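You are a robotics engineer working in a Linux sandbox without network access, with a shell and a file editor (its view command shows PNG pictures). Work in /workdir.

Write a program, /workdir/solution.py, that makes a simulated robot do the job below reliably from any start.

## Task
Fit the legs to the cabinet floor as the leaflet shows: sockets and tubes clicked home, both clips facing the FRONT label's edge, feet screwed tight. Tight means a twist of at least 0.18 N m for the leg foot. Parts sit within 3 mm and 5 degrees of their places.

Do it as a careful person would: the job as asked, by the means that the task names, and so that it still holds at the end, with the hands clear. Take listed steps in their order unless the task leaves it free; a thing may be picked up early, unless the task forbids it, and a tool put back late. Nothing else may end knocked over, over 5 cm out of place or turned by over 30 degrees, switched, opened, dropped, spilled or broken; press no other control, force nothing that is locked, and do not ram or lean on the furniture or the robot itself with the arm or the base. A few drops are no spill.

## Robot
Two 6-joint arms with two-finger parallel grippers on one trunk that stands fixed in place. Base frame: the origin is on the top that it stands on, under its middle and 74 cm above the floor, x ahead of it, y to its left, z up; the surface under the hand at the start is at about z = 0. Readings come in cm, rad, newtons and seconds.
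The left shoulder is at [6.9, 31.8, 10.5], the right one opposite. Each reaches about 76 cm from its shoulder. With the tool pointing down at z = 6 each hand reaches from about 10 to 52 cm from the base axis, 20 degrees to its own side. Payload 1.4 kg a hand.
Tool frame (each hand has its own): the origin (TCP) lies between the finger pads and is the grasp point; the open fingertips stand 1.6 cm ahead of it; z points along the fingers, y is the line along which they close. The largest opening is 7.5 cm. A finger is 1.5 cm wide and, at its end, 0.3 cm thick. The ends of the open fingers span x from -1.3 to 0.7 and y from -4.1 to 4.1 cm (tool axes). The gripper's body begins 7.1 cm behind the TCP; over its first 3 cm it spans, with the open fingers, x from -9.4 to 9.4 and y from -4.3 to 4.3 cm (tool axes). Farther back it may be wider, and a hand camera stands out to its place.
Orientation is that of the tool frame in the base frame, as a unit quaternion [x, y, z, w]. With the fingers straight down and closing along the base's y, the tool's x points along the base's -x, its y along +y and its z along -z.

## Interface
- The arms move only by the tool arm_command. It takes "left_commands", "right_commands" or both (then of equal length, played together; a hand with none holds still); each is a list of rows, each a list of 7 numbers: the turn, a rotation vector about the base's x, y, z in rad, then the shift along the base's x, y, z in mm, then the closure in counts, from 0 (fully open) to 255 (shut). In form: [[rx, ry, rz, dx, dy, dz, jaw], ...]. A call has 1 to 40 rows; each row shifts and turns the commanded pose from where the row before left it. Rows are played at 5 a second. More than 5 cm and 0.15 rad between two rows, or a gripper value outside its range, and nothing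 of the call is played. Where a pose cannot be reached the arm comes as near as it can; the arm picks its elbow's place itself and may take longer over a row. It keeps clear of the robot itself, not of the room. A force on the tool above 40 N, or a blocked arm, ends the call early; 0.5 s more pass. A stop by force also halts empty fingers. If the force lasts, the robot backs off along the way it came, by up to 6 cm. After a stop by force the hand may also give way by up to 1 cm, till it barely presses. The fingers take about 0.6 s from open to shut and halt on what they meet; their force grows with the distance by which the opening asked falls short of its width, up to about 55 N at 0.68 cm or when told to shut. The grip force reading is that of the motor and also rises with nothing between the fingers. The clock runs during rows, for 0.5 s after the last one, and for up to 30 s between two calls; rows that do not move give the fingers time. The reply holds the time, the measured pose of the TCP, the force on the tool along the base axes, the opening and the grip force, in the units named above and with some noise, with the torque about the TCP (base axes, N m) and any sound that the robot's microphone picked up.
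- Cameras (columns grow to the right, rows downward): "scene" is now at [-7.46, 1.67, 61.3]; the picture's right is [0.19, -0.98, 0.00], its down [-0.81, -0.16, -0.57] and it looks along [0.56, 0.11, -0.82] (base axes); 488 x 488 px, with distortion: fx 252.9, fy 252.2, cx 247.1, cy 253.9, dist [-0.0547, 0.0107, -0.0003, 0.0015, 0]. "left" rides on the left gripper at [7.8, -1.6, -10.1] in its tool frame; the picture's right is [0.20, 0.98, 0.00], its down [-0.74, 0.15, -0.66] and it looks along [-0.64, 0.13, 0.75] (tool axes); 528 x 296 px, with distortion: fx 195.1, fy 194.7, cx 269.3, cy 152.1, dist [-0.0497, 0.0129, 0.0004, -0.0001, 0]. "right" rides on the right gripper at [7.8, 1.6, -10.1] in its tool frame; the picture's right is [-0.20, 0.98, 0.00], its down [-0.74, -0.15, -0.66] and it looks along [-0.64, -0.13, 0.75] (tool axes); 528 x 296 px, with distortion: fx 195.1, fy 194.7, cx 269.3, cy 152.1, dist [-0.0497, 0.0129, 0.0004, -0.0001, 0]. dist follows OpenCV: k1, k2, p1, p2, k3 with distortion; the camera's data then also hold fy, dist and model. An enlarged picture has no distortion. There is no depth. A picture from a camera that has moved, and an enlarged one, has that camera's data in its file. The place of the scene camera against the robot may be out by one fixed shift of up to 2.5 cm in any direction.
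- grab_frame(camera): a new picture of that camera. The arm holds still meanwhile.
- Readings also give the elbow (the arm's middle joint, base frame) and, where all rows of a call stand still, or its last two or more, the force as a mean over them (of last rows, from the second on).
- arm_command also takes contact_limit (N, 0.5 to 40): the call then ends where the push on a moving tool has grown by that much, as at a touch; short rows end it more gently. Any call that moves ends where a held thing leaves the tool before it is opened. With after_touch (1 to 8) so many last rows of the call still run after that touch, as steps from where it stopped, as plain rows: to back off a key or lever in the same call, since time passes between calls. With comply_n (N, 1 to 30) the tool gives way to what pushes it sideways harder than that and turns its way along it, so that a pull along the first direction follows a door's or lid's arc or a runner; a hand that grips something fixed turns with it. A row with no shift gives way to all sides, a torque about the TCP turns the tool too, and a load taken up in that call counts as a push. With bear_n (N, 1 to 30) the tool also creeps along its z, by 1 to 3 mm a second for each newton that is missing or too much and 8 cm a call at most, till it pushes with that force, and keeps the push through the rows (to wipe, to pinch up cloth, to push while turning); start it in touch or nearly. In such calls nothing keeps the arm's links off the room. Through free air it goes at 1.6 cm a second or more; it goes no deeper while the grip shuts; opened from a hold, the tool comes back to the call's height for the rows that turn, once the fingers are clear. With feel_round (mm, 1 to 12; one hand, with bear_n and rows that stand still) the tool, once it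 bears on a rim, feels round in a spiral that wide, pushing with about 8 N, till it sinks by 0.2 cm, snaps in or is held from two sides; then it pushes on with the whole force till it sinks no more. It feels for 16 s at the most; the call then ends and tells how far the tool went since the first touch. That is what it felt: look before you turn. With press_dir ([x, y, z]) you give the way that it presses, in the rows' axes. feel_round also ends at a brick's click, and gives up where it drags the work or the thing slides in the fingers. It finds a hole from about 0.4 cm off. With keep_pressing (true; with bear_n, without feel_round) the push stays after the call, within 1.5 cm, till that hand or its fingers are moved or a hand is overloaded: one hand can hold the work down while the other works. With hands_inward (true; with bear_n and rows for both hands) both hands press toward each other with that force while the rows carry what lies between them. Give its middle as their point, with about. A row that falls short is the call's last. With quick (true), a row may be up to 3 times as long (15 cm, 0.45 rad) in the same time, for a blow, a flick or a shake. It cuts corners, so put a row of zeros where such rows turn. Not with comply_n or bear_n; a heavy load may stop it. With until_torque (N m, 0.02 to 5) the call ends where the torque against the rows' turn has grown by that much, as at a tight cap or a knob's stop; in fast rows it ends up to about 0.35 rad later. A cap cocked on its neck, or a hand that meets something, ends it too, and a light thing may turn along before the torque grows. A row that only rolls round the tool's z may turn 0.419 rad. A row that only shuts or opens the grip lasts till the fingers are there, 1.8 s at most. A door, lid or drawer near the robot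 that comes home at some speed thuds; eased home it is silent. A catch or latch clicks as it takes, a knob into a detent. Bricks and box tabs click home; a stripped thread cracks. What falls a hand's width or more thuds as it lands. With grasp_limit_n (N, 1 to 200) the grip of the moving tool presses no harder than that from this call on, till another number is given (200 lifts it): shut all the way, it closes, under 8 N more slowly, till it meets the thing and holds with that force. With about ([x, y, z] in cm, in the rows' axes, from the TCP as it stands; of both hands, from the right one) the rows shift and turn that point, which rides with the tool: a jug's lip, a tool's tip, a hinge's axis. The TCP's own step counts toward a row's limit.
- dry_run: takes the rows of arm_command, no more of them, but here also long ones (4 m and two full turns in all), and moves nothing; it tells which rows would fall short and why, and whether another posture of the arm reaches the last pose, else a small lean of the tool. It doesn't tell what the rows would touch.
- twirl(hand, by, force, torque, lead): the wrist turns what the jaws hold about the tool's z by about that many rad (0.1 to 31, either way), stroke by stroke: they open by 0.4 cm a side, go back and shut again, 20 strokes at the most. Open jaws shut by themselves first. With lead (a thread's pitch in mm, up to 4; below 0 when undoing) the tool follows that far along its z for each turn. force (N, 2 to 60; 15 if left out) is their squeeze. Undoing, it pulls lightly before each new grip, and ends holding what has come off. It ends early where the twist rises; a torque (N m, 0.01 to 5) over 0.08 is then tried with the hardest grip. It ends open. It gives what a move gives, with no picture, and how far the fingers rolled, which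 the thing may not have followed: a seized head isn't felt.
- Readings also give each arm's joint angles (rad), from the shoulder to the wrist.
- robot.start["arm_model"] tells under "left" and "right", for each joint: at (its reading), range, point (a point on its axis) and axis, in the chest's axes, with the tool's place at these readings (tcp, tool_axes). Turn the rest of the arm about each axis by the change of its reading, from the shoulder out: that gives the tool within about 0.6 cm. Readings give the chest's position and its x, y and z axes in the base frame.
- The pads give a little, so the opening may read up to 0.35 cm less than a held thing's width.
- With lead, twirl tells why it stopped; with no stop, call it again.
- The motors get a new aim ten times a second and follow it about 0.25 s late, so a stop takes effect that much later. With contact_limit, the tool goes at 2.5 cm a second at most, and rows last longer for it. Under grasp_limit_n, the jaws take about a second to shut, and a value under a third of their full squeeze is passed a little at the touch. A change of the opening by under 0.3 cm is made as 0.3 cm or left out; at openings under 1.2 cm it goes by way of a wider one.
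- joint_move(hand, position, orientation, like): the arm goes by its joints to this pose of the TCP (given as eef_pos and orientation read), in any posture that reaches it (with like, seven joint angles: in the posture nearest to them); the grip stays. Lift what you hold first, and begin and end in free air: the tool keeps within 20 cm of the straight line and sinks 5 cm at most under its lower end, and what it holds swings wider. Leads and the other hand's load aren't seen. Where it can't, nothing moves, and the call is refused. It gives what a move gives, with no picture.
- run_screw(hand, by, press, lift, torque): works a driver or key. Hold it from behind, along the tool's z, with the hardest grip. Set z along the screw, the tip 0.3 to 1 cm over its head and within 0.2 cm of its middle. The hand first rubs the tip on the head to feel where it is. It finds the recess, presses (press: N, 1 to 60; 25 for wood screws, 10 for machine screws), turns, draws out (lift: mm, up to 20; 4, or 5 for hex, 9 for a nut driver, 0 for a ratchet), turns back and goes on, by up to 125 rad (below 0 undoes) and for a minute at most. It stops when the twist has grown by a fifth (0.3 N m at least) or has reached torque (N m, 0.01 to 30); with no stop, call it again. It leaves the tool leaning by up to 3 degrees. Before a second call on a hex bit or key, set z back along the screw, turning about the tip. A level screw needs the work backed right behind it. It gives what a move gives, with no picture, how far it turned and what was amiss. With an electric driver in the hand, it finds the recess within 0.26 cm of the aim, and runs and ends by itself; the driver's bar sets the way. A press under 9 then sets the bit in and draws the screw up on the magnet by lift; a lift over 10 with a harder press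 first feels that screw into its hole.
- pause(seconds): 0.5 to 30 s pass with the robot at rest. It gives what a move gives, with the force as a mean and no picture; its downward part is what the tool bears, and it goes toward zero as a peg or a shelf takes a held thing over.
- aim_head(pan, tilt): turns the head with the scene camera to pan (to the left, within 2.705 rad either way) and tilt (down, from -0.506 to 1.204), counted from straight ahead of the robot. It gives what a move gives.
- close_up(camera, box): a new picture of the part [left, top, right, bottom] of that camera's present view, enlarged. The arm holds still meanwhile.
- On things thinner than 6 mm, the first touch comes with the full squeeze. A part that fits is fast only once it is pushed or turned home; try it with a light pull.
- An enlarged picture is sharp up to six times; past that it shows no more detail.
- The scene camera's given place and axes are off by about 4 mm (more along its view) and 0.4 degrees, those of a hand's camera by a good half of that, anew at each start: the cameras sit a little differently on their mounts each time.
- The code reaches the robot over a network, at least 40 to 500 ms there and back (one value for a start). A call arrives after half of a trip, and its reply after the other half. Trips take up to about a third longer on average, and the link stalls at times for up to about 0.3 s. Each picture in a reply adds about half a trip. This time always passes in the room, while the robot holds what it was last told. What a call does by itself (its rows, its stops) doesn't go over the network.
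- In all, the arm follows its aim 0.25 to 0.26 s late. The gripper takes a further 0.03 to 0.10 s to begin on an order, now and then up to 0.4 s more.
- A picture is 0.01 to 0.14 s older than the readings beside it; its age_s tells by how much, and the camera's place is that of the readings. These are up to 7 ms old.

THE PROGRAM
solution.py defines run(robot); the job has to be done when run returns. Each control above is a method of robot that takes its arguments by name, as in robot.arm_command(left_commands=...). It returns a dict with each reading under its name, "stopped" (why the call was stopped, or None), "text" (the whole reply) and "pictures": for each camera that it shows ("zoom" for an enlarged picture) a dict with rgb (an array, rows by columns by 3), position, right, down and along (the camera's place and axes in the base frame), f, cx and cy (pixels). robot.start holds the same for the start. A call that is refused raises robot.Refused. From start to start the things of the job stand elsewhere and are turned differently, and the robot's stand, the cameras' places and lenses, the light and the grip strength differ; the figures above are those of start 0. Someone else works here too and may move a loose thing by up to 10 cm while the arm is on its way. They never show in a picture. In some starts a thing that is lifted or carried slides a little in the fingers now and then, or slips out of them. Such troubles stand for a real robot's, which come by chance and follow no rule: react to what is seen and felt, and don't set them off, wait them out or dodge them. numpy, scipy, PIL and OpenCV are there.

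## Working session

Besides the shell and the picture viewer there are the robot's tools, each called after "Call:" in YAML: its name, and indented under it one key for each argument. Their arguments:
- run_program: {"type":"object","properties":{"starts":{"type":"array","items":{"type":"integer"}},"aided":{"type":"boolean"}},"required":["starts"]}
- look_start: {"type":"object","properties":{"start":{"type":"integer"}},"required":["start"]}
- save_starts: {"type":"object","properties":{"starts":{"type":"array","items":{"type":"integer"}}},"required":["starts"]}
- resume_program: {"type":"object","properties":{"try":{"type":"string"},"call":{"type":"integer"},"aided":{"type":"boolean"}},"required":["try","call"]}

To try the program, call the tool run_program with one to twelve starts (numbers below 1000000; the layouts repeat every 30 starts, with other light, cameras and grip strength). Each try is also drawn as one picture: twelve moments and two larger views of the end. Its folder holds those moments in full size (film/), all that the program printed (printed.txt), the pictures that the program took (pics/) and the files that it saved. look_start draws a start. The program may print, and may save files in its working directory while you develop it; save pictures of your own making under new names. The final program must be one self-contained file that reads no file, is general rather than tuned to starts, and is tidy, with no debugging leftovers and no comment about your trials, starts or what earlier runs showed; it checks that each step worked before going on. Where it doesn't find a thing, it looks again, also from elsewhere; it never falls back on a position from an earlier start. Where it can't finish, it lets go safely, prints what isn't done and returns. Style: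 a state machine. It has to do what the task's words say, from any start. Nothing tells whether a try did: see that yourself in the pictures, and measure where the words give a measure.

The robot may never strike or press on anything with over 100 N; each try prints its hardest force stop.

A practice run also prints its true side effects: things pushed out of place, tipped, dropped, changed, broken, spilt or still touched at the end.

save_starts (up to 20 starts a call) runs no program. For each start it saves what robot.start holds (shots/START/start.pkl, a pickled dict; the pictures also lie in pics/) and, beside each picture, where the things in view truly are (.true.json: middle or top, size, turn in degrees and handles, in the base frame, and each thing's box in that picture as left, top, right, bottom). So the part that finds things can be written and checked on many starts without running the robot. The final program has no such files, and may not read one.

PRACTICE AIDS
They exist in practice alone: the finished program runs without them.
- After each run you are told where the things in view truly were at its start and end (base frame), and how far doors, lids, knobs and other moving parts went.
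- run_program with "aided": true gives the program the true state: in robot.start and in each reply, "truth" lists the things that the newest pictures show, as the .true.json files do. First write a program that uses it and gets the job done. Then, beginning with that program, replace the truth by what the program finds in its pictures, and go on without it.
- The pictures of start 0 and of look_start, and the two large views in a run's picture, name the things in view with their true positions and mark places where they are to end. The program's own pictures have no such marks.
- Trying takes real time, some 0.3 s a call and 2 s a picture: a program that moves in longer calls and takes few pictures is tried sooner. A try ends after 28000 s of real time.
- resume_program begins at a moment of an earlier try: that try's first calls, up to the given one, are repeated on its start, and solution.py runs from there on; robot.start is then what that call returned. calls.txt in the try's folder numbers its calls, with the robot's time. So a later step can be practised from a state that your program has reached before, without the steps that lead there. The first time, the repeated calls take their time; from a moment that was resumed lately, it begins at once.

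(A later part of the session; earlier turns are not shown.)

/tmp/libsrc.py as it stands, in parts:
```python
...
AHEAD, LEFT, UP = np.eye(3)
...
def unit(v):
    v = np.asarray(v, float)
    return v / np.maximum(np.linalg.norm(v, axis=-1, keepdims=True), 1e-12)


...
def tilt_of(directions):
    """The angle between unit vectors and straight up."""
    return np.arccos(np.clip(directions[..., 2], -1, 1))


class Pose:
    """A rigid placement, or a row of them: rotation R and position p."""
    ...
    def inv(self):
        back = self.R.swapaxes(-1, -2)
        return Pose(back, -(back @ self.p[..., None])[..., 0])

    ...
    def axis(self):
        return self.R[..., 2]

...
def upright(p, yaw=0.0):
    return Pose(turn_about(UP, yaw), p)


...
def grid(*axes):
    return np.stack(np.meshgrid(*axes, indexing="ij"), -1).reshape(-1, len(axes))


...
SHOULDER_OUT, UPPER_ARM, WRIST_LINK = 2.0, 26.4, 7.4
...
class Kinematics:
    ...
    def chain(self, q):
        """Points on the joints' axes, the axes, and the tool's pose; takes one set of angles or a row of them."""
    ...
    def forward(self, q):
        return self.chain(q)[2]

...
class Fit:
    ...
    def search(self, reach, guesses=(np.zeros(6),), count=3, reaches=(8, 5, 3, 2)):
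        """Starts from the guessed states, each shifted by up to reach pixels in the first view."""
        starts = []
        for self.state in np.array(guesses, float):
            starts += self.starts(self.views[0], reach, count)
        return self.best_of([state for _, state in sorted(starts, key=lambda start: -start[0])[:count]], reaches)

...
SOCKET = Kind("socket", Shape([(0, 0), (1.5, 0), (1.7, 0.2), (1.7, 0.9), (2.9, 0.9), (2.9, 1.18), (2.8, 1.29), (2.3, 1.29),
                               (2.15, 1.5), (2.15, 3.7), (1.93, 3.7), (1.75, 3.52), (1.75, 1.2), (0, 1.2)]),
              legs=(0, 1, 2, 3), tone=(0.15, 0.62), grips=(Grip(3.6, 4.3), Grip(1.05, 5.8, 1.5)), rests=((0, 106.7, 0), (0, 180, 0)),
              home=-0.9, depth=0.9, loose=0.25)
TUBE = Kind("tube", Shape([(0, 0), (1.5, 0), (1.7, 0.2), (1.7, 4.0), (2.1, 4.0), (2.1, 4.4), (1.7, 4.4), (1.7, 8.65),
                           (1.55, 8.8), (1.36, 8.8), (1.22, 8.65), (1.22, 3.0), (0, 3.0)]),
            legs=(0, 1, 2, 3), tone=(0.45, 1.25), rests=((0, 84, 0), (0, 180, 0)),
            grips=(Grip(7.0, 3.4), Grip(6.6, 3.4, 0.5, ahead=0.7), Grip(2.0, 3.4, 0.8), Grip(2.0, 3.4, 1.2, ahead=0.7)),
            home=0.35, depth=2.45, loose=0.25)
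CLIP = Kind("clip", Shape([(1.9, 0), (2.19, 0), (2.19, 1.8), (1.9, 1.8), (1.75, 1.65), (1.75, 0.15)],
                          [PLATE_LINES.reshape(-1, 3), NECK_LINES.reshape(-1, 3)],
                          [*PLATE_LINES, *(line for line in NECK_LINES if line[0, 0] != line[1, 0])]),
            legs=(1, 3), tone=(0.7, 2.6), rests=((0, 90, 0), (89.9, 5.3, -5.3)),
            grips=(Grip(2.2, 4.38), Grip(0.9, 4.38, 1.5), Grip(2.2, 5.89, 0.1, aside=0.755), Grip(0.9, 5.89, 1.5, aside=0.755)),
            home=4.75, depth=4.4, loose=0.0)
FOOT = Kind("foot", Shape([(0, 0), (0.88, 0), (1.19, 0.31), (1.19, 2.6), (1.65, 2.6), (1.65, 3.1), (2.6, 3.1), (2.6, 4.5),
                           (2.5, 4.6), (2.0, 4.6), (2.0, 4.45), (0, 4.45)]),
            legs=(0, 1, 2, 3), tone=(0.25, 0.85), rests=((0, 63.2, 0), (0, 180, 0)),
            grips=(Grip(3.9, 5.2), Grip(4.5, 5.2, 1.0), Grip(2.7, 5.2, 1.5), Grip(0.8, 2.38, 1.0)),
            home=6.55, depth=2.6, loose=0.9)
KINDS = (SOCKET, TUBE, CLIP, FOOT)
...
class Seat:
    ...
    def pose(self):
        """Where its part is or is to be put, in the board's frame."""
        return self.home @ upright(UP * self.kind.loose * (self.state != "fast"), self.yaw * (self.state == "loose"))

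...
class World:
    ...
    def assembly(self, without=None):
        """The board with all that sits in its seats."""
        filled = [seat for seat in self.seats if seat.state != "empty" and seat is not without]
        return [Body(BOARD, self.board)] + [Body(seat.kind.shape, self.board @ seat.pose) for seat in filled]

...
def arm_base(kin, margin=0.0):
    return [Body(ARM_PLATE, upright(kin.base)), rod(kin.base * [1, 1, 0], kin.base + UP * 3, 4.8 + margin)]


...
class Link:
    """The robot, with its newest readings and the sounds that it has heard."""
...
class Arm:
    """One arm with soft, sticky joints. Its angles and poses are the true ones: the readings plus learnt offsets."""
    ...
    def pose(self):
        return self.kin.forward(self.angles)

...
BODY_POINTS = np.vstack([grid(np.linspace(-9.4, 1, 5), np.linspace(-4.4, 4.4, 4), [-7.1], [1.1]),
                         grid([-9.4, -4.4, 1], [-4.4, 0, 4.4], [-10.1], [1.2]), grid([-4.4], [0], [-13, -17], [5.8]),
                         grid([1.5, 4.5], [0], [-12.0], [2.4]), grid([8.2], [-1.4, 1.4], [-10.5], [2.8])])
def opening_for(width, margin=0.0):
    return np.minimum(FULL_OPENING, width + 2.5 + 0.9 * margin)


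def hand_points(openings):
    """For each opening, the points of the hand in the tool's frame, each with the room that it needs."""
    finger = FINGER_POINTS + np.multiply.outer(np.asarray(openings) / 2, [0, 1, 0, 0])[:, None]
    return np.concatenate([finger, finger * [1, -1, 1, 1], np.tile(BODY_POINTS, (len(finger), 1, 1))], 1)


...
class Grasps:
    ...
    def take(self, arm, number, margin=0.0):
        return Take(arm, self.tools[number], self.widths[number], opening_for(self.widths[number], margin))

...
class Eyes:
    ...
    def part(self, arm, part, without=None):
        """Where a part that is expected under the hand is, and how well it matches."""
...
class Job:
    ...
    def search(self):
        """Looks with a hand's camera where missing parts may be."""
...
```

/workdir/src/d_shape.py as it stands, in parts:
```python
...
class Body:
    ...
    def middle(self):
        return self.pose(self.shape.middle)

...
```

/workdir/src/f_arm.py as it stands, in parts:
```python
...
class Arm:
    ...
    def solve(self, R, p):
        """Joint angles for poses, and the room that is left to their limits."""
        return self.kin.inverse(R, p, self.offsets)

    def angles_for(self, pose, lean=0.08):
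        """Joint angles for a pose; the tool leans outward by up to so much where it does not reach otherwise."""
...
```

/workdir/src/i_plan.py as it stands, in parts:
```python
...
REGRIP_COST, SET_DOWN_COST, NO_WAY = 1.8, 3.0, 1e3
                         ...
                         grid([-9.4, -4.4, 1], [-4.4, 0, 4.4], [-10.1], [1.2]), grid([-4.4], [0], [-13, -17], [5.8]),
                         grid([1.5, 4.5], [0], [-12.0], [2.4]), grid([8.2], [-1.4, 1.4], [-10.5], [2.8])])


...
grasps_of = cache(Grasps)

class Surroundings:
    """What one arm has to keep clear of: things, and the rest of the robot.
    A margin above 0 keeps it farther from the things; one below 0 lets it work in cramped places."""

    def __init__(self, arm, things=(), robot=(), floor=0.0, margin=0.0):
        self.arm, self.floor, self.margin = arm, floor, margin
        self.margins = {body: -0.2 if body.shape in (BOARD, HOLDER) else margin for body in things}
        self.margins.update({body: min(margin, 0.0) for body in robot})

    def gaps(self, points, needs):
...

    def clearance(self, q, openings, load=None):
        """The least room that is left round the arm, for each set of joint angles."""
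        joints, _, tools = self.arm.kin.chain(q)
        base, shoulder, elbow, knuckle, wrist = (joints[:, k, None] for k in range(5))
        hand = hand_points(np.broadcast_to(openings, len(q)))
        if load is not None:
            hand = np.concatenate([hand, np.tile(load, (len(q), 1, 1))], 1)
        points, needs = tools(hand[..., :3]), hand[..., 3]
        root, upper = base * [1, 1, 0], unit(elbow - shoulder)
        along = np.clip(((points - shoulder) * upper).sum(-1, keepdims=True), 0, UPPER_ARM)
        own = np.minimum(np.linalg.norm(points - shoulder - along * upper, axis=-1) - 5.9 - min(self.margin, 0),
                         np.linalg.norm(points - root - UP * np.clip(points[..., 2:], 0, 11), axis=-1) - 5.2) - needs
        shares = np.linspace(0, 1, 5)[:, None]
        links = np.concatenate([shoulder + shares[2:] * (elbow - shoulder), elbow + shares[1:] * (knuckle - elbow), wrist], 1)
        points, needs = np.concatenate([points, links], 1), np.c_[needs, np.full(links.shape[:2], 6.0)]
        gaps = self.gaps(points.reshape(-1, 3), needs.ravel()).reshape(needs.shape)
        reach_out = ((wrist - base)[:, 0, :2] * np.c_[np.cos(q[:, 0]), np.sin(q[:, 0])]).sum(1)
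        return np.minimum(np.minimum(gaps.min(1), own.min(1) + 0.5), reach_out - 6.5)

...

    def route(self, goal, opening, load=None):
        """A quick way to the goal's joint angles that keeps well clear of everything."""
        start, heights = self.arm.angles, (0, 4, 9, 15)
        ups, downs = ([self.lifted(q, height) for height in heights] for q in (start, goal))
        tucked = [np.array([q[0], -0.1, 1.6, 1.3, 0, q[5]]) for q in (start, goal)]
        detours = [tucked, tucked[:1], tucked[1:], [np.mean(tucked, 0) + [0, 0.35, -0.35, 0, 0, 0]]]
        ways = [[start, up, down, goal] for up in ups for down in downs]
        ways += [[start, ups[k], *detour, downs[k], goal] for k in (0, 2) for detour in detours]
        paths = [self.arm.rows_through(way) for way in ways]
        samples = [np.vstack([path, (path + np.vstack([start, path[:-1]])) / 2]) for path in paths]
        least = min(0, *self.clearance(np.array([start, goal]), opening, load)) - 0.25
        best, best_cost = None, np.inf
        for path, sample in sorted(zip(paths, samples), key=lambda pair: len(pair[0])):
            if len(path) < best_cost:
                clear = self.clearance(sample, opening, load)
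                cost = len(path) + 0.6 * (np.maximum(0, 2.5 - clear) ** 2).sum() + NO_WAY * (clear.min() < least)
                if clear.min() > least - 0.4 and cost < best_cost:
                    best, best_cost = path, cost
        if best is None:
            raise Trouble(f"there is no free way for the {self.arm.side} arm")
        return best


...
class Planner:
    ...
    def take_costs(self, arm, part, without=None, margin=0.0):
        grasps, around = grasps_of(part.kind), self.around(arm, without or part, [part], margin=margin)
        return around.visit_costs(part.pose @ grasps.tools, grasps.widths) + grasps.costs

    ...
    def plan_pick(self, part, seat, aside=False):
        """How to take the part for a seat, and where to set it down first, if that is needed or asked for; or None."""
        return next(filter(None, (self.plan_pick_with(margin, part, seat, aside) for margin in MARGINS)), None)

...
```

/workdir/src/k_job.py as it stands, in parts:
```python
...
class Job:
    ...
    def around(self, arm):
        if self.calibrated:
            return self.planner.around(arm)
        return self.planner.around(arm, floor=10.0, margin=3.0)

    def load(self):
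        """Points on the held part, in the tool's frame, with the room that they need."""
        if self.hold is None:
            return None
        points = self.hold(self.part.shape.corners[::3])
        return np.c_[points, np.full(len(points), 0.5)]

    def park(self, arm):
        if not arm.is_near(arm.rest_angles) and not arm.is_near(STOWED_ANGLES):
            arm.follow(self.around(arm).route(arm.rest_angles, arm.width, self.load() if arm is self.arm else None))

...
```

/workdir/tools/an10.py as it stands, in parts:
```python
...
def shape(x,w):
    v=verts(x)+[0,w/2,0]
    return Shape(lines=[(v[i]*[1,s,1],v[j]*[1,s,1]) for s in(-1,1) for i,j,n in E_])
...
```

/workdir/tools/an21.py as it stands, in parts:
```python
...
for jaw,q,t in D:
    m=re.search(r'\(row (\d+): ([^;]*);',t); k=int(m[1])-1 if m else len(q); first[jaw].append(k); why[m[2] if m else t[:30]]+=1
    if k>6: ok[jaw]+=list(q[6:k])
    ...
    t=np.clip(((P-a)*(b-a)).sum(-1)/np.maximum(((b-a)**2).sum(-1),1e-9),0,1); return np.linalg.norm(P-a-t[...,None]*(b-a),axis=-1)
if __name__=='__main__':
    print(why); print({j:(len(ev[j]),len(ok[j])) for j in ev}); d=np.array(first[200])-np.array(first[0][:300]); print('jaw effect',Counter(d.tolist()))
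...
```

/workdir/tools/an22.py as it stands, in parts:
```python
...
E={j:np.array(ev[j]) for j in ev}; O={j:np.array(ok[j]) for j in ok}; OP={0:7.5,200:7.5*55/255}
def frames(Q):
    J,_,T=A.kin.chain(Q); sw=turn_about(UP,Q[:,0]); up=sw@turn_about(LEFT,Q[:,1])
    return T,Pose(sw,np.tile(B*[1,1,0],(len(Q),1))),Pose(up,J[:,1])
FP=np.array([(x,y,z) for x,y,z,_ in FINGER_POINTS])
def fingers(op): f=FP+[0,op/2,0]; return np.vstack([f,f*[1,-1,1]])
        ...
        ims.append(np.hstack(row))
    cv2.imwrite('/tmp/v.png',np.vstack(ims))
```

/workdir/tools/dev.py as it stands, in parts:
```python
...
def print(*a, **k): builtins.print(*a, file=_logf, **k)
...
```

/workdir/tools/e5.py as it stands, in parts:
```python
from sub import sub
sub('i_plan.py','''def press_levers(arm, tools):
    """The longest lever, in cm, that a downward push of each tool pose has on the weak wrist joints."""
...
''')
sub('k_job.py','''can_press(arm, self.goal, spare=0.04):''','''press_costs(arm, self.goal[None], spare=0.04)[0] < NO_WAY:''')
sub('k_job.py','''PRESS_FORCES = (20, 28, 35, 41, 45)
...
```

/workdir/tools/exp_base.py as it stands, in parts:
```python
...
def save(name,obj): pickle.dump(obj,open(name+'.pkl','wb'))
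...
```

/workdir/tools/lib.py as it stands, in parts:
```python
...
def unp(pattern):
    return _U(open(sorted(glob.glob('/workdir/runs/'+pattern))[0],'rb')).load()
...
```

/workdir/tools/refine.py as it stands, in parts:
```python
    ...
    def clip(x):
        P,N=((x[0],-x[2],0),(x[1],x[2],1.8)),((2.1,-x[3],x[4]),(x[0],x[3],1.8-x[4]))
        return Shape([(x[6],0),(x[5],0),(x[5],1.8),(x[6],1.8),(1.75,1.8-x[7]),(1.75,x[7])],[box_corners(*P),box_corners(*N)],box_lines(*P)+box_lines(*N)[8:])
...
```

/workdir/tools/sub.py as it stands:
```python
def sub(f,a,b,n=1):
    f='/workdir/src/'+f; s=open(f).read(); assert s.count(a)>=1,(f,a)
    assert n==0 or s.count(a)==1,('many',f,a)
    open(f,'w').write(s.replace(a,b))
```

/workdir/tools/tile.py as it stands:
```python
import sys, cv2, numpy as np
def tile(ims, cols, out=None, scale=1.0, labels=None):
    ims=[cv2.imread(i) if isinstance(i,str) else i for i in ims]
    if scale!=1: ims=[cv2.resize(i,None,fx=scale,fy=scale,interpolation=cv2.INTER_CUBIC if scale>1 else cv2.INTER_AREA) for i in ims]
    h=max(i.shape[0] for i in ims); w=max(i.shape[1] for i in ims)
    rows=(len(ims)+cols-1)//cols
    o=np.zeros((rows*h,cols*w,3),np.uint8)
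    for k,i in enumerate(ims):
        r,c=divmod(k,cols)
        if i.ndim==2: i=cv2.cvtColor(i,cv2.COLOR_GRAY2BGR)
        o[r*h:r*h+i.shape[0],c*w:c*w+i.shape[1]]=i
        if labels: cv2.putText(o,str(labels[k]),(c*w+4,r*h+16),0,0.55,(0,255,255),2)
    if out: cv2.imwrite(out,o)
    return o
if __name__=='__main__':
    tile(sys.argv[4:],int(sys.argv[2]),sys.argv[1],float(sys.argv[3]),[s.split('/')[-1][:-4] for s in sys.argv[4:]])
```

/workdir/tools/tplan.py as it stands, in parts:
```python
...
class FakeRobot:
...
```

```bash
cd /workdir/tools && cat > an25.py <<'E'
from an21 import *
rows=[]
for jaw,q,t in D:
    m=re.search(r'\(row (\d+): ([^;]*);',t); k=int(m[1])-1 if m else len(q)
    if k<=6 or (m and 'meet' not in m[2]): continue
    T=A.kin.forward(q[6:]); z=T.p[:,2]; k-=6
    if z[0]<8.2: continue
    zstop=z[k] if m else -1
    if zstop>8.0: continue
    i=np.argmin(np.abs(z-7.4))
    rows.append((jaw,zstop,q[6+i]))
abr=np.array([7.0<r[1]<8 for r in rows]); Q=np.array([r[2] for r in rows]); jaw=np.array([r[0] for r in rows]); zs=np.array([r[1] for r in rows])
print(len(rows),abr.sum(),np.unique(zs.round(2),return_counts=True))
J,_,T=A.kin.chain(Q)
if __name__=='__main__':
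    ims=[]
    def plot(u,name):
        im=np.full((330,330,3),255,np.uint8); lo,hi=u.min(0),u.max(0)
        for a,x in zip(abr,u):
            cv2.circle(im,tuple(int(v) for v in 10+310*(x-lo)/(hi-lo)),2,(0,0,255) if a else (0,150,0),-1)
        cv2.putText(im,name+' %s %s'%(lo.round(1),hi.round(1)),(2,12),0,.38,(0,0,0)); ims.append(im)
    plot(T.p[:,:2],'tcp'); plot(J[:,4,:2],'wrist'); plot(Q[:,[1,2]],'q1q2'); plot(Q[:,[3,4]],'q3q4'); plot(Q[:,[0,5]],'q0q5'); plot(Q[:,[4,5]],'q4q5')
    cv2.imwrite('/tmp/v.png',np.vstack([np.hstack(ims[:3]),np.hstack(ims[3:])]))
E
python3 an25.py
```

```text
598 87 (array([-1.  ,  2.  ,  2.41,  2.81,  3.22,  3.62,  3.63,  4.03,  4.44,  4.84,  5.25,  5.66,  6.06,  6.47,  6.87,  6.88,  7.28,  7.69]), array([306,   9,   9,   9,  11,   4,   5,  19,   7,   7,  13,  17,  13,  20,  32,  30,  67,  20]))
```

View /tmp/v.png

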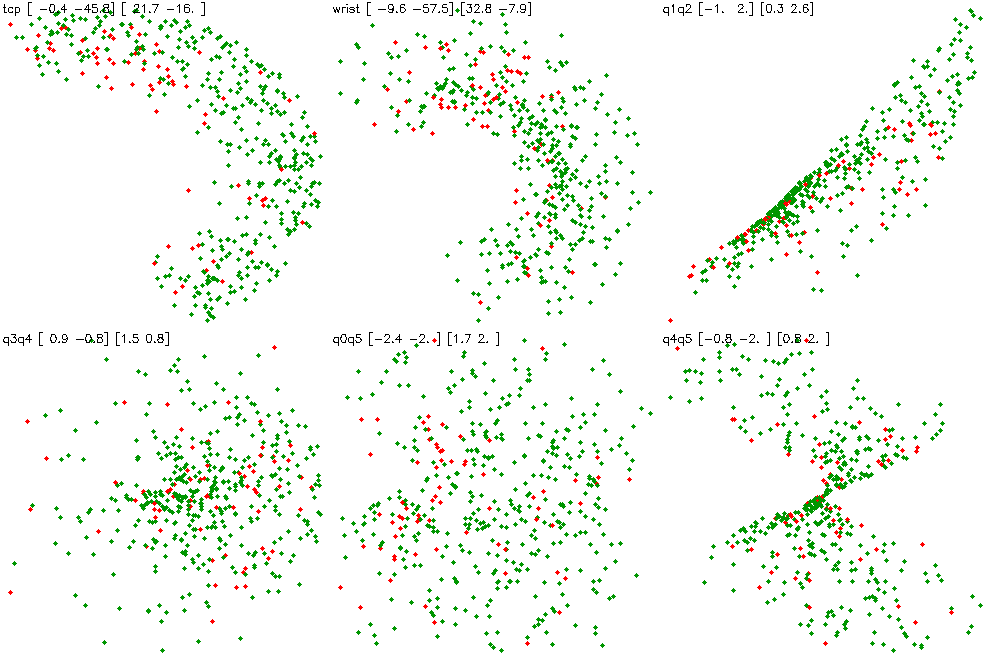

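```bash
cd /workdir/tools && cat > an26.py <<'E'
from an22 import *
P=np.vstack([A.kin.forward(O[j])(fingers(OP[j])[np.tile(FP[:,2]>-1,2)]).reshape(-1,3) for j in O])-B*[1,1,0]
PE=[]
for j in E:
    X=A.kin.forward(E[j])(fingers(OP[j])[np.tile(FP[:,2]>-1,2)])-B*[1,1,0]
    PE.append(X)
PE=np.vstack(PE)
row=[]
for h in (1.5,2.5,3.5,4.5,5.3,6.0,6.8,8):
    im=np.full((320,240,3),255,np.uint8); S=P[np.abs(P[:,2]-h)<.35]
    for v in range(0,320,10): im[v,:]=(225,225,225)
    for v in range(0,240,10): im[:,v]=(225,225,225)
    im[160,:]=im[:,100]=(255,0,0)
    u=np.round([100,160]+10*S[:,:2]).astype(int); u=u[((u>=0)&(u<[240,320])).all(1)]; im[u[:,1],u[:,0]]=0
    d=np.linalg.norm(PE[...,:2]/[4.2,10.5],axis=2); N=PE[np.arange(len(PE)),d.argmin(1)]; N=N[np.abs(N[:,2]-h)<.45]
    for x in N: cv2.circle(im,(int(100+10*x[0]),int(160+10*x[1])),2,(0,0,255),-1)
    cv2.putText(im,str(h),(2,15),0,.5,(255,0,0)); row.append(im)
cv2.imwrite('/tmp/v.png',np.vstack([np.hstack(row[:4]),np.hstack(row[4:])]))
E
python3 an26.py
```

```text
(no output)
```

View /tmp/v.png

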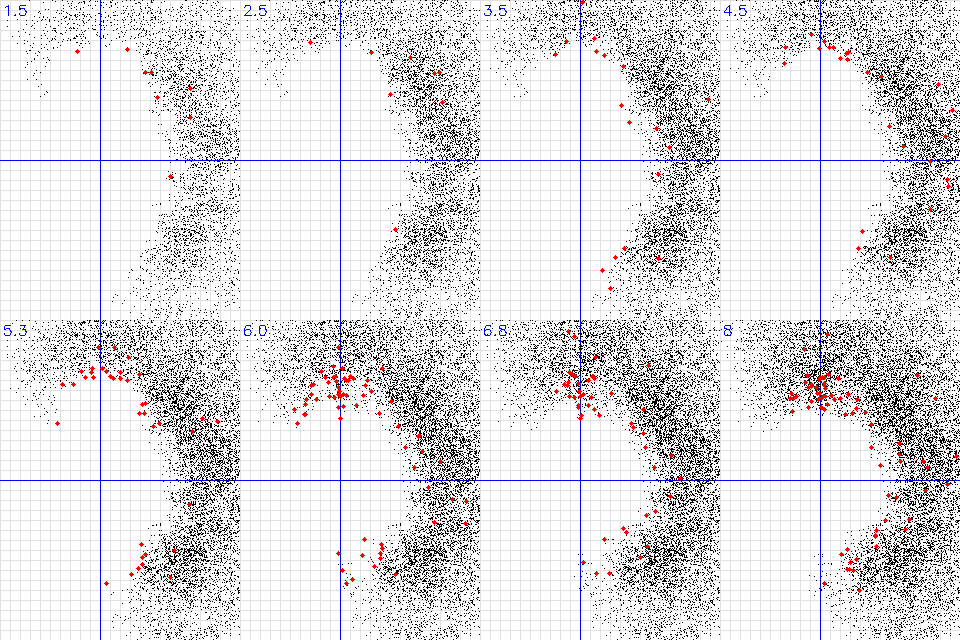

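```bash
cd /workdir/tools && cat > an27.py <<'E'
from an22 import *
def prep(Q,op):
    T,sw,up=frames(Q); f=fingers(op); return T,sw,up,f
data={}
for name,S in (('E',E),('O',O)):
    data[name]=[prep(S[j][::(1 if name=='E' else 2)],OP[j]) for j in S]
def boxd(P,lo,hi): return np.linalg.norm(P-np.clip(P,lo,hi),axis=-1)
cachep={}
for name in data:
    cachep[name]=[(T,sw.inv()@T,up.inv()@T,T(f)-B*[1,1,0],(sw.inv()@T)(f),(up.inv()@T)(f)) for T,sw,up,f in data[name]]
names='bx by top m ru cx cy cz rc c2x c2z r2 rs hs rsc'.split()
x0=np.array([3.8,10.2,4.3,1.4,4.5,7.7,1.9,-15,7.5,6,-11,6.2,4.8,10.5,7.])
def terms(x,name):
    p=dict(zip(names,x)); out=[]
    for T,Ts,Tu,Fb,Fs,Fu in cachep[name]:
        base=boxd(Fb,[-p['bx'],-p['by'],-9],[p['bx'],p['by'],p['top']]).min(1)-p['m']
        upper=boxd(Fu,[0,0,0],[0,0,26]).min(1)-p['ru']
        C=np.array([[p['cx'],p['cy'],p['cz']],[p['c2x'],p['cy'],p['c2z']]])
        cam=boxd(Tu(C),[0,0,0],[0,0,26])-[p['rc'],p['r2']]
        col=boxd(Fs,[0,0,0],[0,0,p['hs']]).min(1)-p['rs']
        camcol=boxd(Ts(C),[0,0,0],[0,0,p['hs']]).min(1)-p['rsc']
        out.append(np.c_[base,upper,cam,col,camcol])
    return np.vstack(out)
def loss(x):
    e=terms(x,'E').min(1); o=terms(x,'O').min(1)
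    return np.log1p((e/.4)**2).sum()+.25*np.log1p((np.minimum(o,0)/.4)**2).sum()+.02*((x-x0)**2).sum()
if __name__=='__main__':
    r=minimize(loss,x0,method='Powell',options=dict(maxfev=1500)); x=r.x
    print(loss(x0),r.fun,dict(zip(names,x.round(2).tolist())))
    e=terms(x,'E'); o=terms(x,'O'); pc=[0,1,5,25,50,75,90,95,99,100]
    print('events',np.percentile(e.min(1),pc).round(1),np.bincount(e.argmin(1))); print('ok',np.percentile(o.min(1),pc).round(1))
    for k in range(e.shape[1]):
        if (e.argmin(1)==k).any(): print(k,np.percentile(e.min(1)[e.argmin(1)==k],[0,10,50,90,100]).round(1),o[:,k].min().round(1))
    np.save('/tmp/x27.npy',x)
E
time python3 an27.py
```

```text
381.0602476521667 220.59285355014242 {'bx': 2.58, 'by': 9.46, 'top': 4.62, 'm': 1.26, 'ru': 4.33, 'cx': 7.52, 'cy': 1.9, 'cz': -15.26, 'rc': 7.68, 'c2x': 6.68, 'c2z': -10.75, 'r2': 6.2, 'rs': 4.8, 'hs': 10.5, 'rsc': 7.0}
events [-0.9 -0.6 -0.4 -0.2  0.   0.3  0.5  0.7  2.2  3. ] [161 158 110  56]
ok [-0.8 -0.1  0.2  1.2  2.1  3.3  4.5  5.2  6.4  8.4]
0 [-0.9 -0.4  0.   0.4  0.9] -0.8
1 [-0.5 -0.3  0.   0.6  3. ] -0.5
2 [-0.4 -0.2  0.1  0.4  1.3] -0.7
3 [-0.6 -0.4  0.   0.3  0.6] -0.5
real	2m38.510s
user	2m21.954s
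sys	0m15.474s
```

```bash
cd /workdir/tools && cat > an28.py <<'E'
from an22 import *
def boxd(P,lo,hi): return np.linalg.norm(P-np.clip(P,lo,hi),axis=-1)
C={}
for name,S in (('E',E),('O',O)):
    L=[]
    for j in S:
        T,sw,up=frames(S[j][::(1 if name=='E' else 3)]); H=hand_points([OP[j]])[0]; H=H[~((H[:,0]>8)&(H[:,1]<0))]
        Fb=T(H[:,:3])-B*[1,1,0]; Tu=up.inv()@T; Fu=Tu(H[:,:3]); n=H[:,3]
        L.append((Fb,np.clip(Fu[...,2],0,26),boxd(Fu,[0,0,0],[0,0,26])-n,boxd(Fb,[0,0,0],[0,0,10.5])-n,n,Tu))
    C[name]=L
names='bx by top m r0 r1 r2 r3 rs cx cz rc'.split()
x0=np.array([2.6,9.5,4.6,.9,3.9,3.5,2.5,2.2,4.3,7.5,-15.3,5.3])
def terms(x,name,full=False):
    p=dict(zip(names,x)); out=[]
    for Fb,al,du,dc,n,Tu in C[name]:
        base=(boxd(Fb,[-p['bx'],-p['by'],-9],[p['bx'],p['by'],p['top']])-n).min(1)-p['m']
        R=lambda a: np.interp(a,[0,4,8,12],[p['r0'],p['r1'],p['r2'],p['r3']])
        upper=(du-R(al)); c=Tu(np.array([[p['cx'],1.9,p['cz']]]))[:,0]
        cam=boxd(c,[0,0,0],[0,0,26])-R(c[:,2])-p['rc']
        out.append(np.c_[base,upper[:,:-len(BODY_POINTS)+1].min(1),upper[:,-len(BODY_POINTS)+1:].min(1),cam,dc.min(1)-p['rs']])
    return np.vstack(out)
def loss(x):
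    e=terms(x,'E').min(1); o=terms(x,'O').min(1)
    return np.log1p((e/.4)**2).sum()+.37*np.log1p((np.minimum(o,0)/.4)**2).sum()+.02*((x-x0)**2).sum()
if __name__=='__main__':
    r=minimize(loss,x0,method='Powell',options=dict(maxfev=900)); x=r.x
    print(loss(x0),r.fun,dict(zip(names,x.round(2).tolist())))
    e=terms(x,'E'); o=terms(x,'O'); pc=[0,1,5,25,50,75,90,95,99,100]
    print('events',np.percentile(e.min(1),pc).round(1),np.bincount(e.argmin(1))); print('ok',np.percentile(o.min(1),pc).round(1))
    for k in range(e.shape[1]):
        if (e.argmin(1)==k).any(): print(k,np.percentile(e.min(1)[e.argmin(1)==k],[0,10,50,90,100]).round(1),o[:,k].min().round(1))
    Q=np.vstack([E[j] for j in E])
    for i in np.argsort(-e.min(1))[:10]: print(Q[i].round(2),e[i].round(1),A.kin.forward(Q[i]).p.round(1))
    np.save('/tmp/x28.npy',x)
E
time python3 an28.py
```

```text
439.161837995759 270.40748444231616 {'bx': 2.51, 'by': 9.39, 'top': 4.84, 'm': 0.72, 'r0': 3.51, 'r1': 2.08, 'r2': 2.23, 'r3': 1.98, 'rs': 4.57, 'cx': 8.15, 'cz': -16.13, 'rc': 5.46}
events [-1.4 -1.2 -0.6 -0.1  0.   0.2  0.6  0.8  1.9  2.6] [167 125  61  82  50]
ok [-1.3 -0.3  0.2  1.2  2.2  3.3  4.6  5.3  6.6  8.7]
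0 [-1.4 -0.5  0.   0.5  1.1] -1.0
1 [-0.4 -0.2  0.1  0.7  1.1] -0.3
2 [-0.9 -0.6 -0.   0.3  0.7] -1.0
3 [-0.3 -0.2  0.   0.3  0.8] -1.3
4 [-1.4 -0.6  0.1  1.9  2.6] -1.1
[-0.9  -0.71  2.35  1.48 -0.44  1.63] [10.1  3.5  3.  17.3  2.6] [ 21.1 -31.3  14.4]
[-0.57 -0.71  2.36  1.44 -0.38  1.73] [ 9.6  3.3  2.9 17.7  2.6] [ 21.2 -27.6  13.6]
[ 0.86 -0.75  2.33  1.48  0.16 -2.03] [ 9.4  3.2  3.3 16.8  2.5] [ 19.1 -24.9  12.8]
[-0.9  -0.75  2.37  1.4  -0.3   1.93] [ 9.6  3.4  2.5 18.3  2.1] [ 21.  -34.6  12.8]
[ 0.27 -0.7   2.36  1.43  0.32 -1.72] [ 8.4  2.6  3.  15.2  2.1] [ 19.8 -35.8  12.8]
[-1.25 -0.77  2.38  1.39 -0.31  1.99] [ 9.2  3.6  2.3 18.5  1.9] [ 18.5 -39.6  12.8]
[ 1.53 -0.7   2.35  1.44  0.14 -1.93] [ 6.3  2.1  3.2 15.9  1.8] [ 13.  -17.6  11.5]
[ 1.31 -0.55  2.39  1.43  0.52 -1.31] [ 7.5  1.8  2.4 11.5  1.6] [ 20.  -23.7  12.8]
[ 0.48 -0.56  2.37  1.49  0.52 -1.27] [ 8.4  1.9  2.7 11.3  1.6] [ 19.3 -36.4  13.6]
[-0.85 -0.61  2.39  1.35 -0.03  1.98] [ 6.7  1.1  3.2 16.9  1.6] [ 18.7 -37.7   9.1]
real	0m36.421s
user	0m36.189s
sys	0m0.171s
```

```bash
cd /workdir/tools && cat > t33.py <<'E'
from lib import *
name,j=unp('041_start69/s0735.pkl'); a=j.take.arm; T=j.part.pose@j.take.tool
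for b in j.world.assembly()[1:]:
    P=T.inv()(b.corners); d=np.linalg.norm(P-np.clip(P,[-9.4,-4.3,-10.1],[0.8,4.3,-7.1]),axis=1)
    if d.min()<4: print([k.name for k in KINDS if k.shape is b.shape],b.middle.round(1),d.min().round(2),P[d.argmin()].round(1))
E
python3 t33.py; grep -n -A12 '^\[735\]' ../runs/041_start69/log.txt | cut -c1-220; sed -n '/def gap/,/^$/p' ../src/d_shape.py
```

```text
['socket'] [ 24.4 -28.6   3. ] 1.95 [-10.3   5.3  -5.7]
['tube'] [ 24.4 -28.6   6.8] 0.89 [-10.    5.   -7.7]
['clip'] [ 23.7 -28.5   7.7] 0.57 [-9.1  4.9 -9.3]
425:[735] t=1246 TAKE_STOCK 
426-     board [ 32.28 -14.26   2.  ] -0.026 leaflet [ 49.8  -13.27  -0.  ] holder [ 31.36 -53.92   2.2 ]
427-      [('foot', 13.8, -38.6, 0, 0.64)] cpu 16.3
428:[735] t=1246 PICK right the front right foot at [ 13.8 -38.6   2.3] tilt 0 grasp 28 w5.2 tool 28 stand None
429-     part m0.68 n285 [-5.6 -3.5  0.1 -0.   0.1 -0. ] (1) f087
430-      ~ resync after follow 7 740 [-0.01 -0.04 -0.06  0.11 -0.04 -0.03]
431-      ~ 743 1276.2 arm_command stopped in row 2 (right hand): the force on the tool passed its limit at 43 N (the readings are from after the stop); the commanded pose is now the measured one stopped in row 2 (right 
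432-Setback: the right arm was stopped: stopped in row 2 (right hand): the force on the tool passed its limit at 43 N (the readings are from after the stop); the commanded pose is now the measured one
433-[743] t=1276 RECOVER 
434-      truth [('floor', 32.0, -13.8, 1.1, 0), ('clip', 23.6, -28.3, 7.7, 0), ('clip', 23.8, 0.7, 7.7, 0), ('socket', 39.8, -28.4, 3.0, 0), ('tube', 39.8, -28.4, 6.8, 0), ('foot', 13.7, -38.9, 2.3, 0), ('socket', 24.3,
435-[746] t=1280 SURVEY 
436-[769] t=1301 TAKE_STOCK 
437-     board [ 32.28 -14.26   2.  ] -0.025 leaflet [ 49.81 -13.28  -0.  ] holder [ 31.39 -53.92   2.2 ]
438-      [('foot', 13.8, -38.6, 0, 0.65)] cpu 14.9
439-[769] t=1301 PICK right the front right foot at [ 13.8 -38.6   2.3] tilt 0 grasp 20 w5.2 tool 20 stand None
440-     part m0.66 n294 [-8.1 -2.1 -0.8 -0.1  0.5 -0. ] (1) f088
    def gap(self, points):
        """How far points lie outside the solid, its bores counted as filled."""
        gap, across = np.full(len(points), np.inf), np.hypot(points[:, 0], points[:, 1])
        for (r0, z0), (r1, z1) in zip(self.start, self.end):
            if z1 > z0:
                out, over = across - max(r0, r1), np.abs(points[:, 2] - (z0 + z1) / 2) - (z1 - z0) / 2
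                gap = np.minimum(gap, np.hypot(np.maximum(out, 0), np.maximum(over, 0)) + np.minimum(np.maximum(out, over), 0))
        for planes in self.planes:
            gap = np.minimum(gap, (points @ planes[:, :3].T + planes[:, 3]).max(1))
        return gap

    def gap(self, points):
        return self.shape.gap(self.pose.inv()(points))
```

```bash
cd /workdir/tools && cat > e6.py <<'E'
from sub import sub
sub('i_plan.py','''                         grid([1.5, 4.5], [0], [-12.0], [2.4]), grid([8.2], [-1.4, 1.4], [-10.5], [2.8])])
''','''                         grid([1.5, 4.5], [0], [-12.0], [2.4])])
CAMERA_POINTS = np.array([[8.2, 1.4, -10.5, 2.8], [8.2, 1.9, -16.1, 5.4]])
''')
sub('i_plan.py','''        hand = hand_points(np.broadcast_to(openings, len(q)))
        if load is not None:
            hand = np.concatenate([hand, np.tile(load, (len(q), 1, 1))], 1)
        points, needs = tools(hand[..., :3]), hand[..., 3]
        root, upper = base * [1, 1, 0], unit(elbow - shoulder)
        along = np.clip(((points - shoulder) * upper).sum(-1, keepdims=True), 0, UPPER_ARM)
        own = np.minimum(np.linalg.norm(points - shoulder - along * upper, axis=-1) - 5.9 - min(self.margin, 0),
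                         np.linalg.norm(points - root - UP * np.clip(points[..., 2:], 0, 11), axis=-1) - 5.2) - needs
''','''        riders = np.vstack([CAMERA_POINTS * [1, np.sign(self.arm.mount.p[1]), 1, 1], *load])
        hand = np.concatenate([hand_points(np.broadcast_to(openings, len(q))), np.tile(riders, (len(q), 1, 1))], 1)
        points, needs = tools(hand[..., :3]), hand[..., 3]
        own = gaps_to_own_arm(points, base, shoulder, elbow) - needs
''')
sub('i_plan.py','own.min(1) + 0.5), reach_out','own.min(1)), reach_out')
sub('i_plan.py','def clearance(self, q, openings, load=None):','def clearance(self, q, openings, load=()):')
sub('i_plan.py','def route(self, goal, opening, load=None):','def route(self, goal, opening, load=()):')
sub('i_plan.py','''class Surroundings:
''','''def gaps_to_own_arm(points, base, shoulder, elbow):
    """How far points are from where the robot refuses to go: the arm's foot, its column and its upper arm."""
    upper, offset = unit(elbow - shoulder), points - base * [1, 1, 0]
    along = np.clip(((points - shoulder) * upper).sum(-1), 0, UPPER_ARM)
    return np.min([np.linalg.norm(offset - np.clip(offset, [-2.5, -9.4, -np.inf], [2.5, 9.4, 4.8]), axis=-1) - 1.5,
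                   np.linalg.norm(offset - np.clip(offset, 0, UP * 10.5), axis=-1) - 5.4,
                   np.linalg.norm(points - shoulder - along[..., None] * upper, axis=-1) - np.interp(along, [0, 4], [4.3, 3.0])], 0)


class Surroundings:
''')
sub('k_job.py','''        if self.hold is None:
            return None
        points = self.hold''','''        if self.hold is None:
            return ()
        points = self.hold''')
sub('k_job.py','self.load() if arm is self.arm else None','self.load() if arm is self.arm else ()')
E
cat sub.py; python3 e6.py; grep -n "mount" ../src/f_arm.py ../src/j_eyes.py | head; cat > t34.py <<'E'
from lib import *
for f in ('041_start69/s0655.pkl','040_start39/s0505.pkl'):
    name,j=unp(f); a=j.take.arm; a.mishaps=[]; part=j.part; G=grasps_of(FOOT); T=part.pose@G.tools
    c=j.planner.take_costs(a,part); S=j.planner.around(a,part,[part]); S0=Surroundings(a,floor=-99)
    print(f,(c<NO_WAY).sum())
    for k in np.argsort(c)[:8]:
        q=np.vstack([a.solve(T.R[k][None],T.p[k][None]+UP*h)[0] for h in (0,2.5,5)])
        print('%.2f'%c[k],'lean %d h %.1f'%(np.degrees(tilt_of(-T.axis[k])),G.tools.p[k,2]),q[0].round(2),S.clearance(q,7.5).round(1),S0.clearance(q,7.5).round(1))
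    t0=time.time(); tk,stand=j.planner.plan_pick(part,j.seat); print(a.angles_for(part.pose@tk.tool).round(2),tk.opening,stand and stand.p,time.time()-t0)
E
python3 t34.py
```

```text
def sub(f,a,b,n=1):
    f='/workdir/src/'+f; s=open(f).read(); assert s.count(a)>=1,(f,a)
    assert n==0 or s.count(a)==1,('many',f,a)
    open(f,'w').write(s.replace(a,b))
../src/f_arm.py:48:        self.offsets, self.mount, self.mount_error = np.zeros(6), Pose(), Pose()
../src/j_eyes.py:16:            arm.mount = told.inv() @ self.wide[side].told
../src/j_eyes.py:20:        view.pose = arm.pose @ arm.mount @ arm.mount_error if arm else view.told.shifted(self.head_shift) @ self.head_error
041_start69/s0655.pkl 1
2.89 lean 36 h 2.8 [-0.67  0.28  2.22  1.26  0.09 -0.12] [0.1 0.3 0.7] [0.1 0.3 0.7]
1000.00 lean 0 h 3.9 [-0.75 -0.41  2.5   1.06 -0.   -0.23] [-3.6 -2.3 -1.1] [-3.6 -2.3 -1.1]
1000.00 lean 0 h 3.9 [-0.89 -0.41  2.49  1.06 -0.    0.16] [-2.  -0.8  0.2] [-2.  -0.8  0.2]
1000.00 lean 0 h 3.9 [-0.82 -0.41  2.49  1.06 -0.   -0.04] [-3.4 -2.1 -1. ] [-3.4 -2.1 -1. ]
1000.00 lean 0 h 3.9 [-1.02 -0.45  2.51  1.07 -0.    0.55] [-1.6 -0.6  1. ] [-1.6 -0.6  1. ]
1000.00 lean 0 h 3.9 [-1.08 -0.48  2.53  1.09 -0.    0.75] [-1.9 -0.7 -0.1] [-1.9 -0.7 -0.1]
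1000.00 lean 0 h 3.9 [-1.13 -0.52  2.55  1.11 -0.    0.96] [-2.  -1.7 -0.9] [-2.  -1.7 -0.9]
1000.00 lean 0 h 3.9 [-0.96 -0.42  2.5   1.06 -0.    0.35] [-1.7 -0.7  1. ] [-1.7 -0.7  1. ]
[-0.67  0.28  2.22  1.26  0.09 -0.12] 7.5 None 0.14208698272705078
040_start39/s0505.pkl 6
1.28 lean 28 h 4.0 [-0.81  0.13  2.24  1.25  0.01 -0.02] [0.1 0.3 0.9] [0.1 0.3 0.9]
1.59 lean 35 h 4.0 [-0.39  0.19  2.28  1.27  0.23 -0.32] [0.  0.2 0.7] [0.  0.4 0.9]
1.67 lean 36 h 4.0 [-0.53  0.23  2.22  1.29  0.16 -0.22] [0.1 0.4 0.8] [0.1 0.4 0.8]
2.32 lean 28 h 4.6 [-0.81  0.12  2.23  1.28  0.01 -0.02] [0.2 0.5 1.1] [0.2 0.5 1.1]
2.74 lean 36 h 2.8 [-0.67  0.29  2.21  1.26  0.09 -0.12] [0.2 0.4 0.7] [0.2 0.4 0.7]
2.96 lean 36 h 2.8 [-0.81  0.3   2.2   1.27  0.01 -0.02] [0.1 0.1 1. ] [0.1 0.1 1. ]
1000.00 lean 0 h 3.9 [-1.12 -0.51  2.54  1.11 -0.    0.97] [-1.9 -1.5 -0.7] [-1.9 -1.5 -0.7]
1000.00 lean 0 h 3.9 [-0.95 -0.41  2.5   1.06 -0.    0.36] [-1.6 -0.5  1. ] [-1.6 -0.5  1. ]
[-0.81  0.13  2.24  1.25  0.01 -0.02] 7.5 None 0.12921714782714844
```

```bash
cd /workdir/tools && cat > t35.py <<'E'
from tplan import *
link=Link(FakeRobot(1)); a=Arm(link,'right'); a.mount=Pose(None,[7.8,1.6,-10.1])
for kind,post in ((FOOT,0),(SOCKET,0),(TUBE,0),(CLIP,0)):
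  G=grasps_of(kind)
  for m in (0,-1.2):
    print(kind.name,'margin',m)
    for r in (10,11,12,13):
        row=[]
        for b in np.radians([-70,-50,-25,0,25,50,70]):
            P=upright(a.kin.base*[1,1,0]+[r*np.cos(b),r*np.sin(b),0])@kind.postures[post]; T=P@G.tools
            S=Surroundings(a,[],[arm_base(a.kin)[0]],margin=m)
            lean,slant=tilt_of(-T.axis),np.abs(T.R[:,2,1]); L=[a.solve(T.R,T.p+UP*h) for h in (0,2.5,5)]; ok=(lean<.95)&(slant<.3)&(np.min([l[1] for l in L],0)>.03)&(G.costs<1.3)
            if not ok.any(): row.append('   none      '); continue
            c=np.min([S.clearance(l[0][ok],opening_for(G.widths[ok],m)) for l in L],0); k=c.argmax()
            row.append('%5.1f l%2d r%4.1f'%(c[k],np.degrees(lean[ok][k]),L[0][0][ok][k,5]))
        print('  r',r,' |'.join(row))
E
python3 t35.py
```

```text
foot margin 0
  r 10  -0.8 l36 r-0.2 | -1.0 l36 r-0.2 |  0.2 l27 r 0.1 |  0.9 l36 r 0.2 |  0.7 l36 r 0.2 |  0.6 l 9 r 0.4 | -0.0 l 9 r 0.4
  r 11  -0.5 l36 r-0.3 | -0.3 l27 r-0.5 |  1.0 l27 r 0.3 |  1.5 l36 r 0.2 |  1.2 l27 r 0.3 |  1.4 l20 r 0.3 |  0.7 l27 r 0.2
  r 12   0.1 l36 r-0.3 |  0.6 l27 r-0.5 |  1.9 l36 r 0.2 |  1.9 l27 r 0.4 |  2.2 l27 r 0.3 |  2.2 l27 r 0.3 |  1.4 l27 r 0.2
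  r 13   0.6 l36 r-0.3 |  1.2 l27 r-0.6 |  2.7 l27 r 0.3 |  2.7 l27 r 0.4 |  2.9 l27 r 0.3 |  2.7 l27 r 0.3 |  1.8 l27 r 0.2
foot margin -1.2
  r 10  -0.8 l36 r-0.2 | -0.9 l36 r-0.4 |  0.5 l27 r 0.3 |  0.9 l36 r 0.2 |  0.7 l36 r 0.2 |  0.4 l 9 r 0.4 | -0.3 l 9 r 0.4
  r 11  -0.5 l36 r-0.3 | -0.1 l27 r-0.5 |  1.4 l27 r 0.3 |  1.5 l36 r 0.2 |  1.4 l27 r 0.3 |  1.3 l20 r 0.3 |  0.5 l20 r 0.2
  r 12   0.1 l36 r-0.3 |  0.6 l27 r-0.5 |  2.3 l36 r 0.2 |  2.1 l27 r 0.4 |  2.3 l36 r 0.3 |  2.1 l27 r 0.3 |  1.2 l20 r 0.2
  r 13   0.5 l27 r-0.1 |  1.4 l20 r-0.6 |  2.8 l35 r 0.4 |  2.9 l27 r 0.4 |  2.9 l27 r 0.3 |  2.7 l27 r 0.3 |  1.6 l20 r 0.2
socket margin 0
  r 10  -0.9 l36 r-0.2 | -0.8 l43 r-0.3 |  0.5 l36 r 0.1 |  0.9 l36 r 0.2 |  0.7 l36 r 0.2 |  0.4 l 9 r 0.4 | -0.2 l 9 r 0.4
  r 11  -0.3 l36 r-0.2 | -0.2 l36 r-0.1 |  1.3 l36 r 0.2 |  1.5 l36 r 0.2 |  1.5 l27 r 0.3 |  1.2 l20 r 0.3 |  0.5 l27 r 0.2
  r 12   0.2 l36 r-0.2 |  0.3 l20 r-0.6 |  2.1 l36 r 0.2 |  2.1 l36 r 0.3 |  2.1 l36 r 0.3 |  1.8 l36 r 0.3 |  1.2 l27 r 0.2
  r 13   0.7 l36 r-0.2 |  1.3 l20 r-0.6 |  2.1 l36 r 0.2 |  2.1 l36 r 0.2 |  2.1 l36 r 0.2 |  2.1 l36 r 0.4 |  1.6 l20 r 0.2
socket margin -1.2
  r 10  -0.9 l36 r-0.2 | -0.8 l43 r-0.3 |  0.8 l36 r 0.2 |  0.9 l36 r 0.2 |  0.7 l27 r 0.3 |  0.4 l43 r 0.3 | -0.5 l 9 r 0.4
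  r 11  -0.3 l36 r-0.2 | -0.2 l20 r-0.6 |  1.7 l36 r 0.2 |  1.5 l36 r 0.3 |  1.7 l27 r 0.3 |  1.2 l36 r 0.3 |  0.2 l20 r 0.2
  r 12   0.2 l36 r-0.2 |  0.7 l20 r-0.6 |  2.1 l35 r 0.3 |  2.1 l36 r 0.3 |  2.1 l36 r 0.3 |  2.0 l27 r 0.3 |  0.9 l20 r 0.2
  r 13   0.7 l36 r-0.2 |  1.3 l20 r-0.6 |  2.1 l36 r 0.2 |  2.1 l36 r 0.2 |  2.1 l36 r 0.2 |  2.1 l36 r 0.2 |  1.2 l20 r 0.2
tube margin 0
  r 10  -0.8 l 9 r-0.6 | -0.4 l 9 r-0.5 |  0.8 l 9 r 0.4 |  1.2 l 9 r 0.3 |  0.7 l 9 r 0.3 |  0.8 l 9 r 0.4 |  0.1 l 9 r 0.4
  r 11  -0.1 l 9 r-0.6 |  0.5 l 9 r-0.5 |  1.8 l 9 r 0.4 |  1.7 l 9 r 0.3 |  1.4 l 9 r 0.4 |  1.7 l 9 r 0.4 |  0.8 l 0 r 0.3
  r 12   0.3 l 9 r-0.6 |  1.0 l 9 r-0.5 |  2.7 l 9 r 0.4 |  2.1 l 9 r 0.3 |  2.3 l 9 r 0.4 |  2.6 l 9 r 0.4 |  1.4 l 9 r 0.3
  r 13   0.6 l 9 r-0.6 |  1.9 l20 r-0.6 |  3.2 l 9 r 0.4 |  2.8 l 9 r 0.5 |  3.2 l 9 r 0.4 |  3.2 l 9 r 0.4 |  1.7 l 0 r 0.3
tube margin -1.2
  r 10  -0.8 l 9 r-0.6 | -0.2 l 9 r-0.5 |  0.9 l 9 r 0.4 |  1.2 l 9 r 0.3 |  0.7 l 9 r 0.3 |  0.8 l 9 r 0.4 | -0.1 l 0 r 0.5
  r 11  -0.0 l 9 r-0.6 |  0.5 l 9 r-0.5 |  1.9 l 9 r 0.4 |  1.7 l 9 r 0.3 |  1.5 l 9 r 0.4 |  1.6 l 9 r 0.4 |  0.5 l 0 r 0.3
  r 12   0.3 l 9 r-0.6 |  1.0 l 9 r-0.5 |  2.7 l 9 r 0.4 |  2.1 l 9 r 0.3 |  2.4 l 9 r 0.4 |  2.5 l 9 r 0.4 |  1.1 l 0 r 0.3
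  r 13   0.6 l 9 r-0.6 |  2.3 l20 r-0.6 |  3.2 l 9 r 0.4 |  3.0 l 9 r 0.5 |  3.4 l 9 r 0.4 |  3.2 l 9 r 0.4 |  1.4 l 0 r 0.3
clip margin 0
  r 10  -1.5 l 9 r-0.6 | -1.4 l20 r-0.6 | -1.3 l20 r 0.6 | -0.2 l20 r 0.3 |  0.5 l20 r 0.3 |  0.2 l20 r 0.3 | -0.2 l 9 r 0.4
  r 11  -0.9 l 9 r-0.6 | -0.5 l20 r-0.6 | -0.5 l20 r 0.6 |  0.5 l20 r 0.3 |  0.6 l27 r 0.2 |  0.6 l27 r 0.4 |  0.0 l20 r 0.4
  r 12  -0.5 l 9 r-0.6 |  0.3 l20 r-0.6 |  0.5 l20 r 0.6 |  0.5 l20 r 0.3 |  0.6 l27 r 0.2 |  0.6 l27 r 0.4 |  0.4 l 9 r 0.4
  r 13  -0.1 l 9 r-0.6 |  0.5 l20 r-0.6 |  0.7 l36 r 0.5 |  0.7 l36 r-0.7 |  0.7 l36 r-0.5 |  0.6 l27 r 0.4 |  0.5 l 0 r 0.5
clip margin -1.2
  r 10  -1.5 l 9 r-0.6 | -1.2 l20 r-0.6 | -1.2 l20 r 0.6 | -0.2 l20 r 0.3 |  0.5 l20 r 0.3 |  0.4 l27 r 0.4 | -0.5 l 9 r 0.4
  r 11  -0.9 l 9 r-0.6 | -0.5 l20 r-0.6 | -0.4 l20 r 0.6 |  0.5 l20 r 0.3 |  0.6 l27 r 0.2 |  0.6 l27 r 0.4 | -0.1 l 9 r 0.4
  r 12  -0.6 l 9 r-0.6 |  0.3 l20 r-0.6 |  0.5 l20 r 0.6 |  0.5 l20 r 0.3 |  0.6 l27 r 0.2 |  0.6 l27 r 0.4 |  0.2 l 9 r 0.4
  r 13  -0.2 l 9 r 0.3 |  0.5 l20 r-0.6 |  0.7 l36 r 0.5 |  0.7 l36 r-0.7 |  0.7 l36 r-0.5 |  0.6 l27 r 0.4 |  0.5 l 9 r 0.5
```

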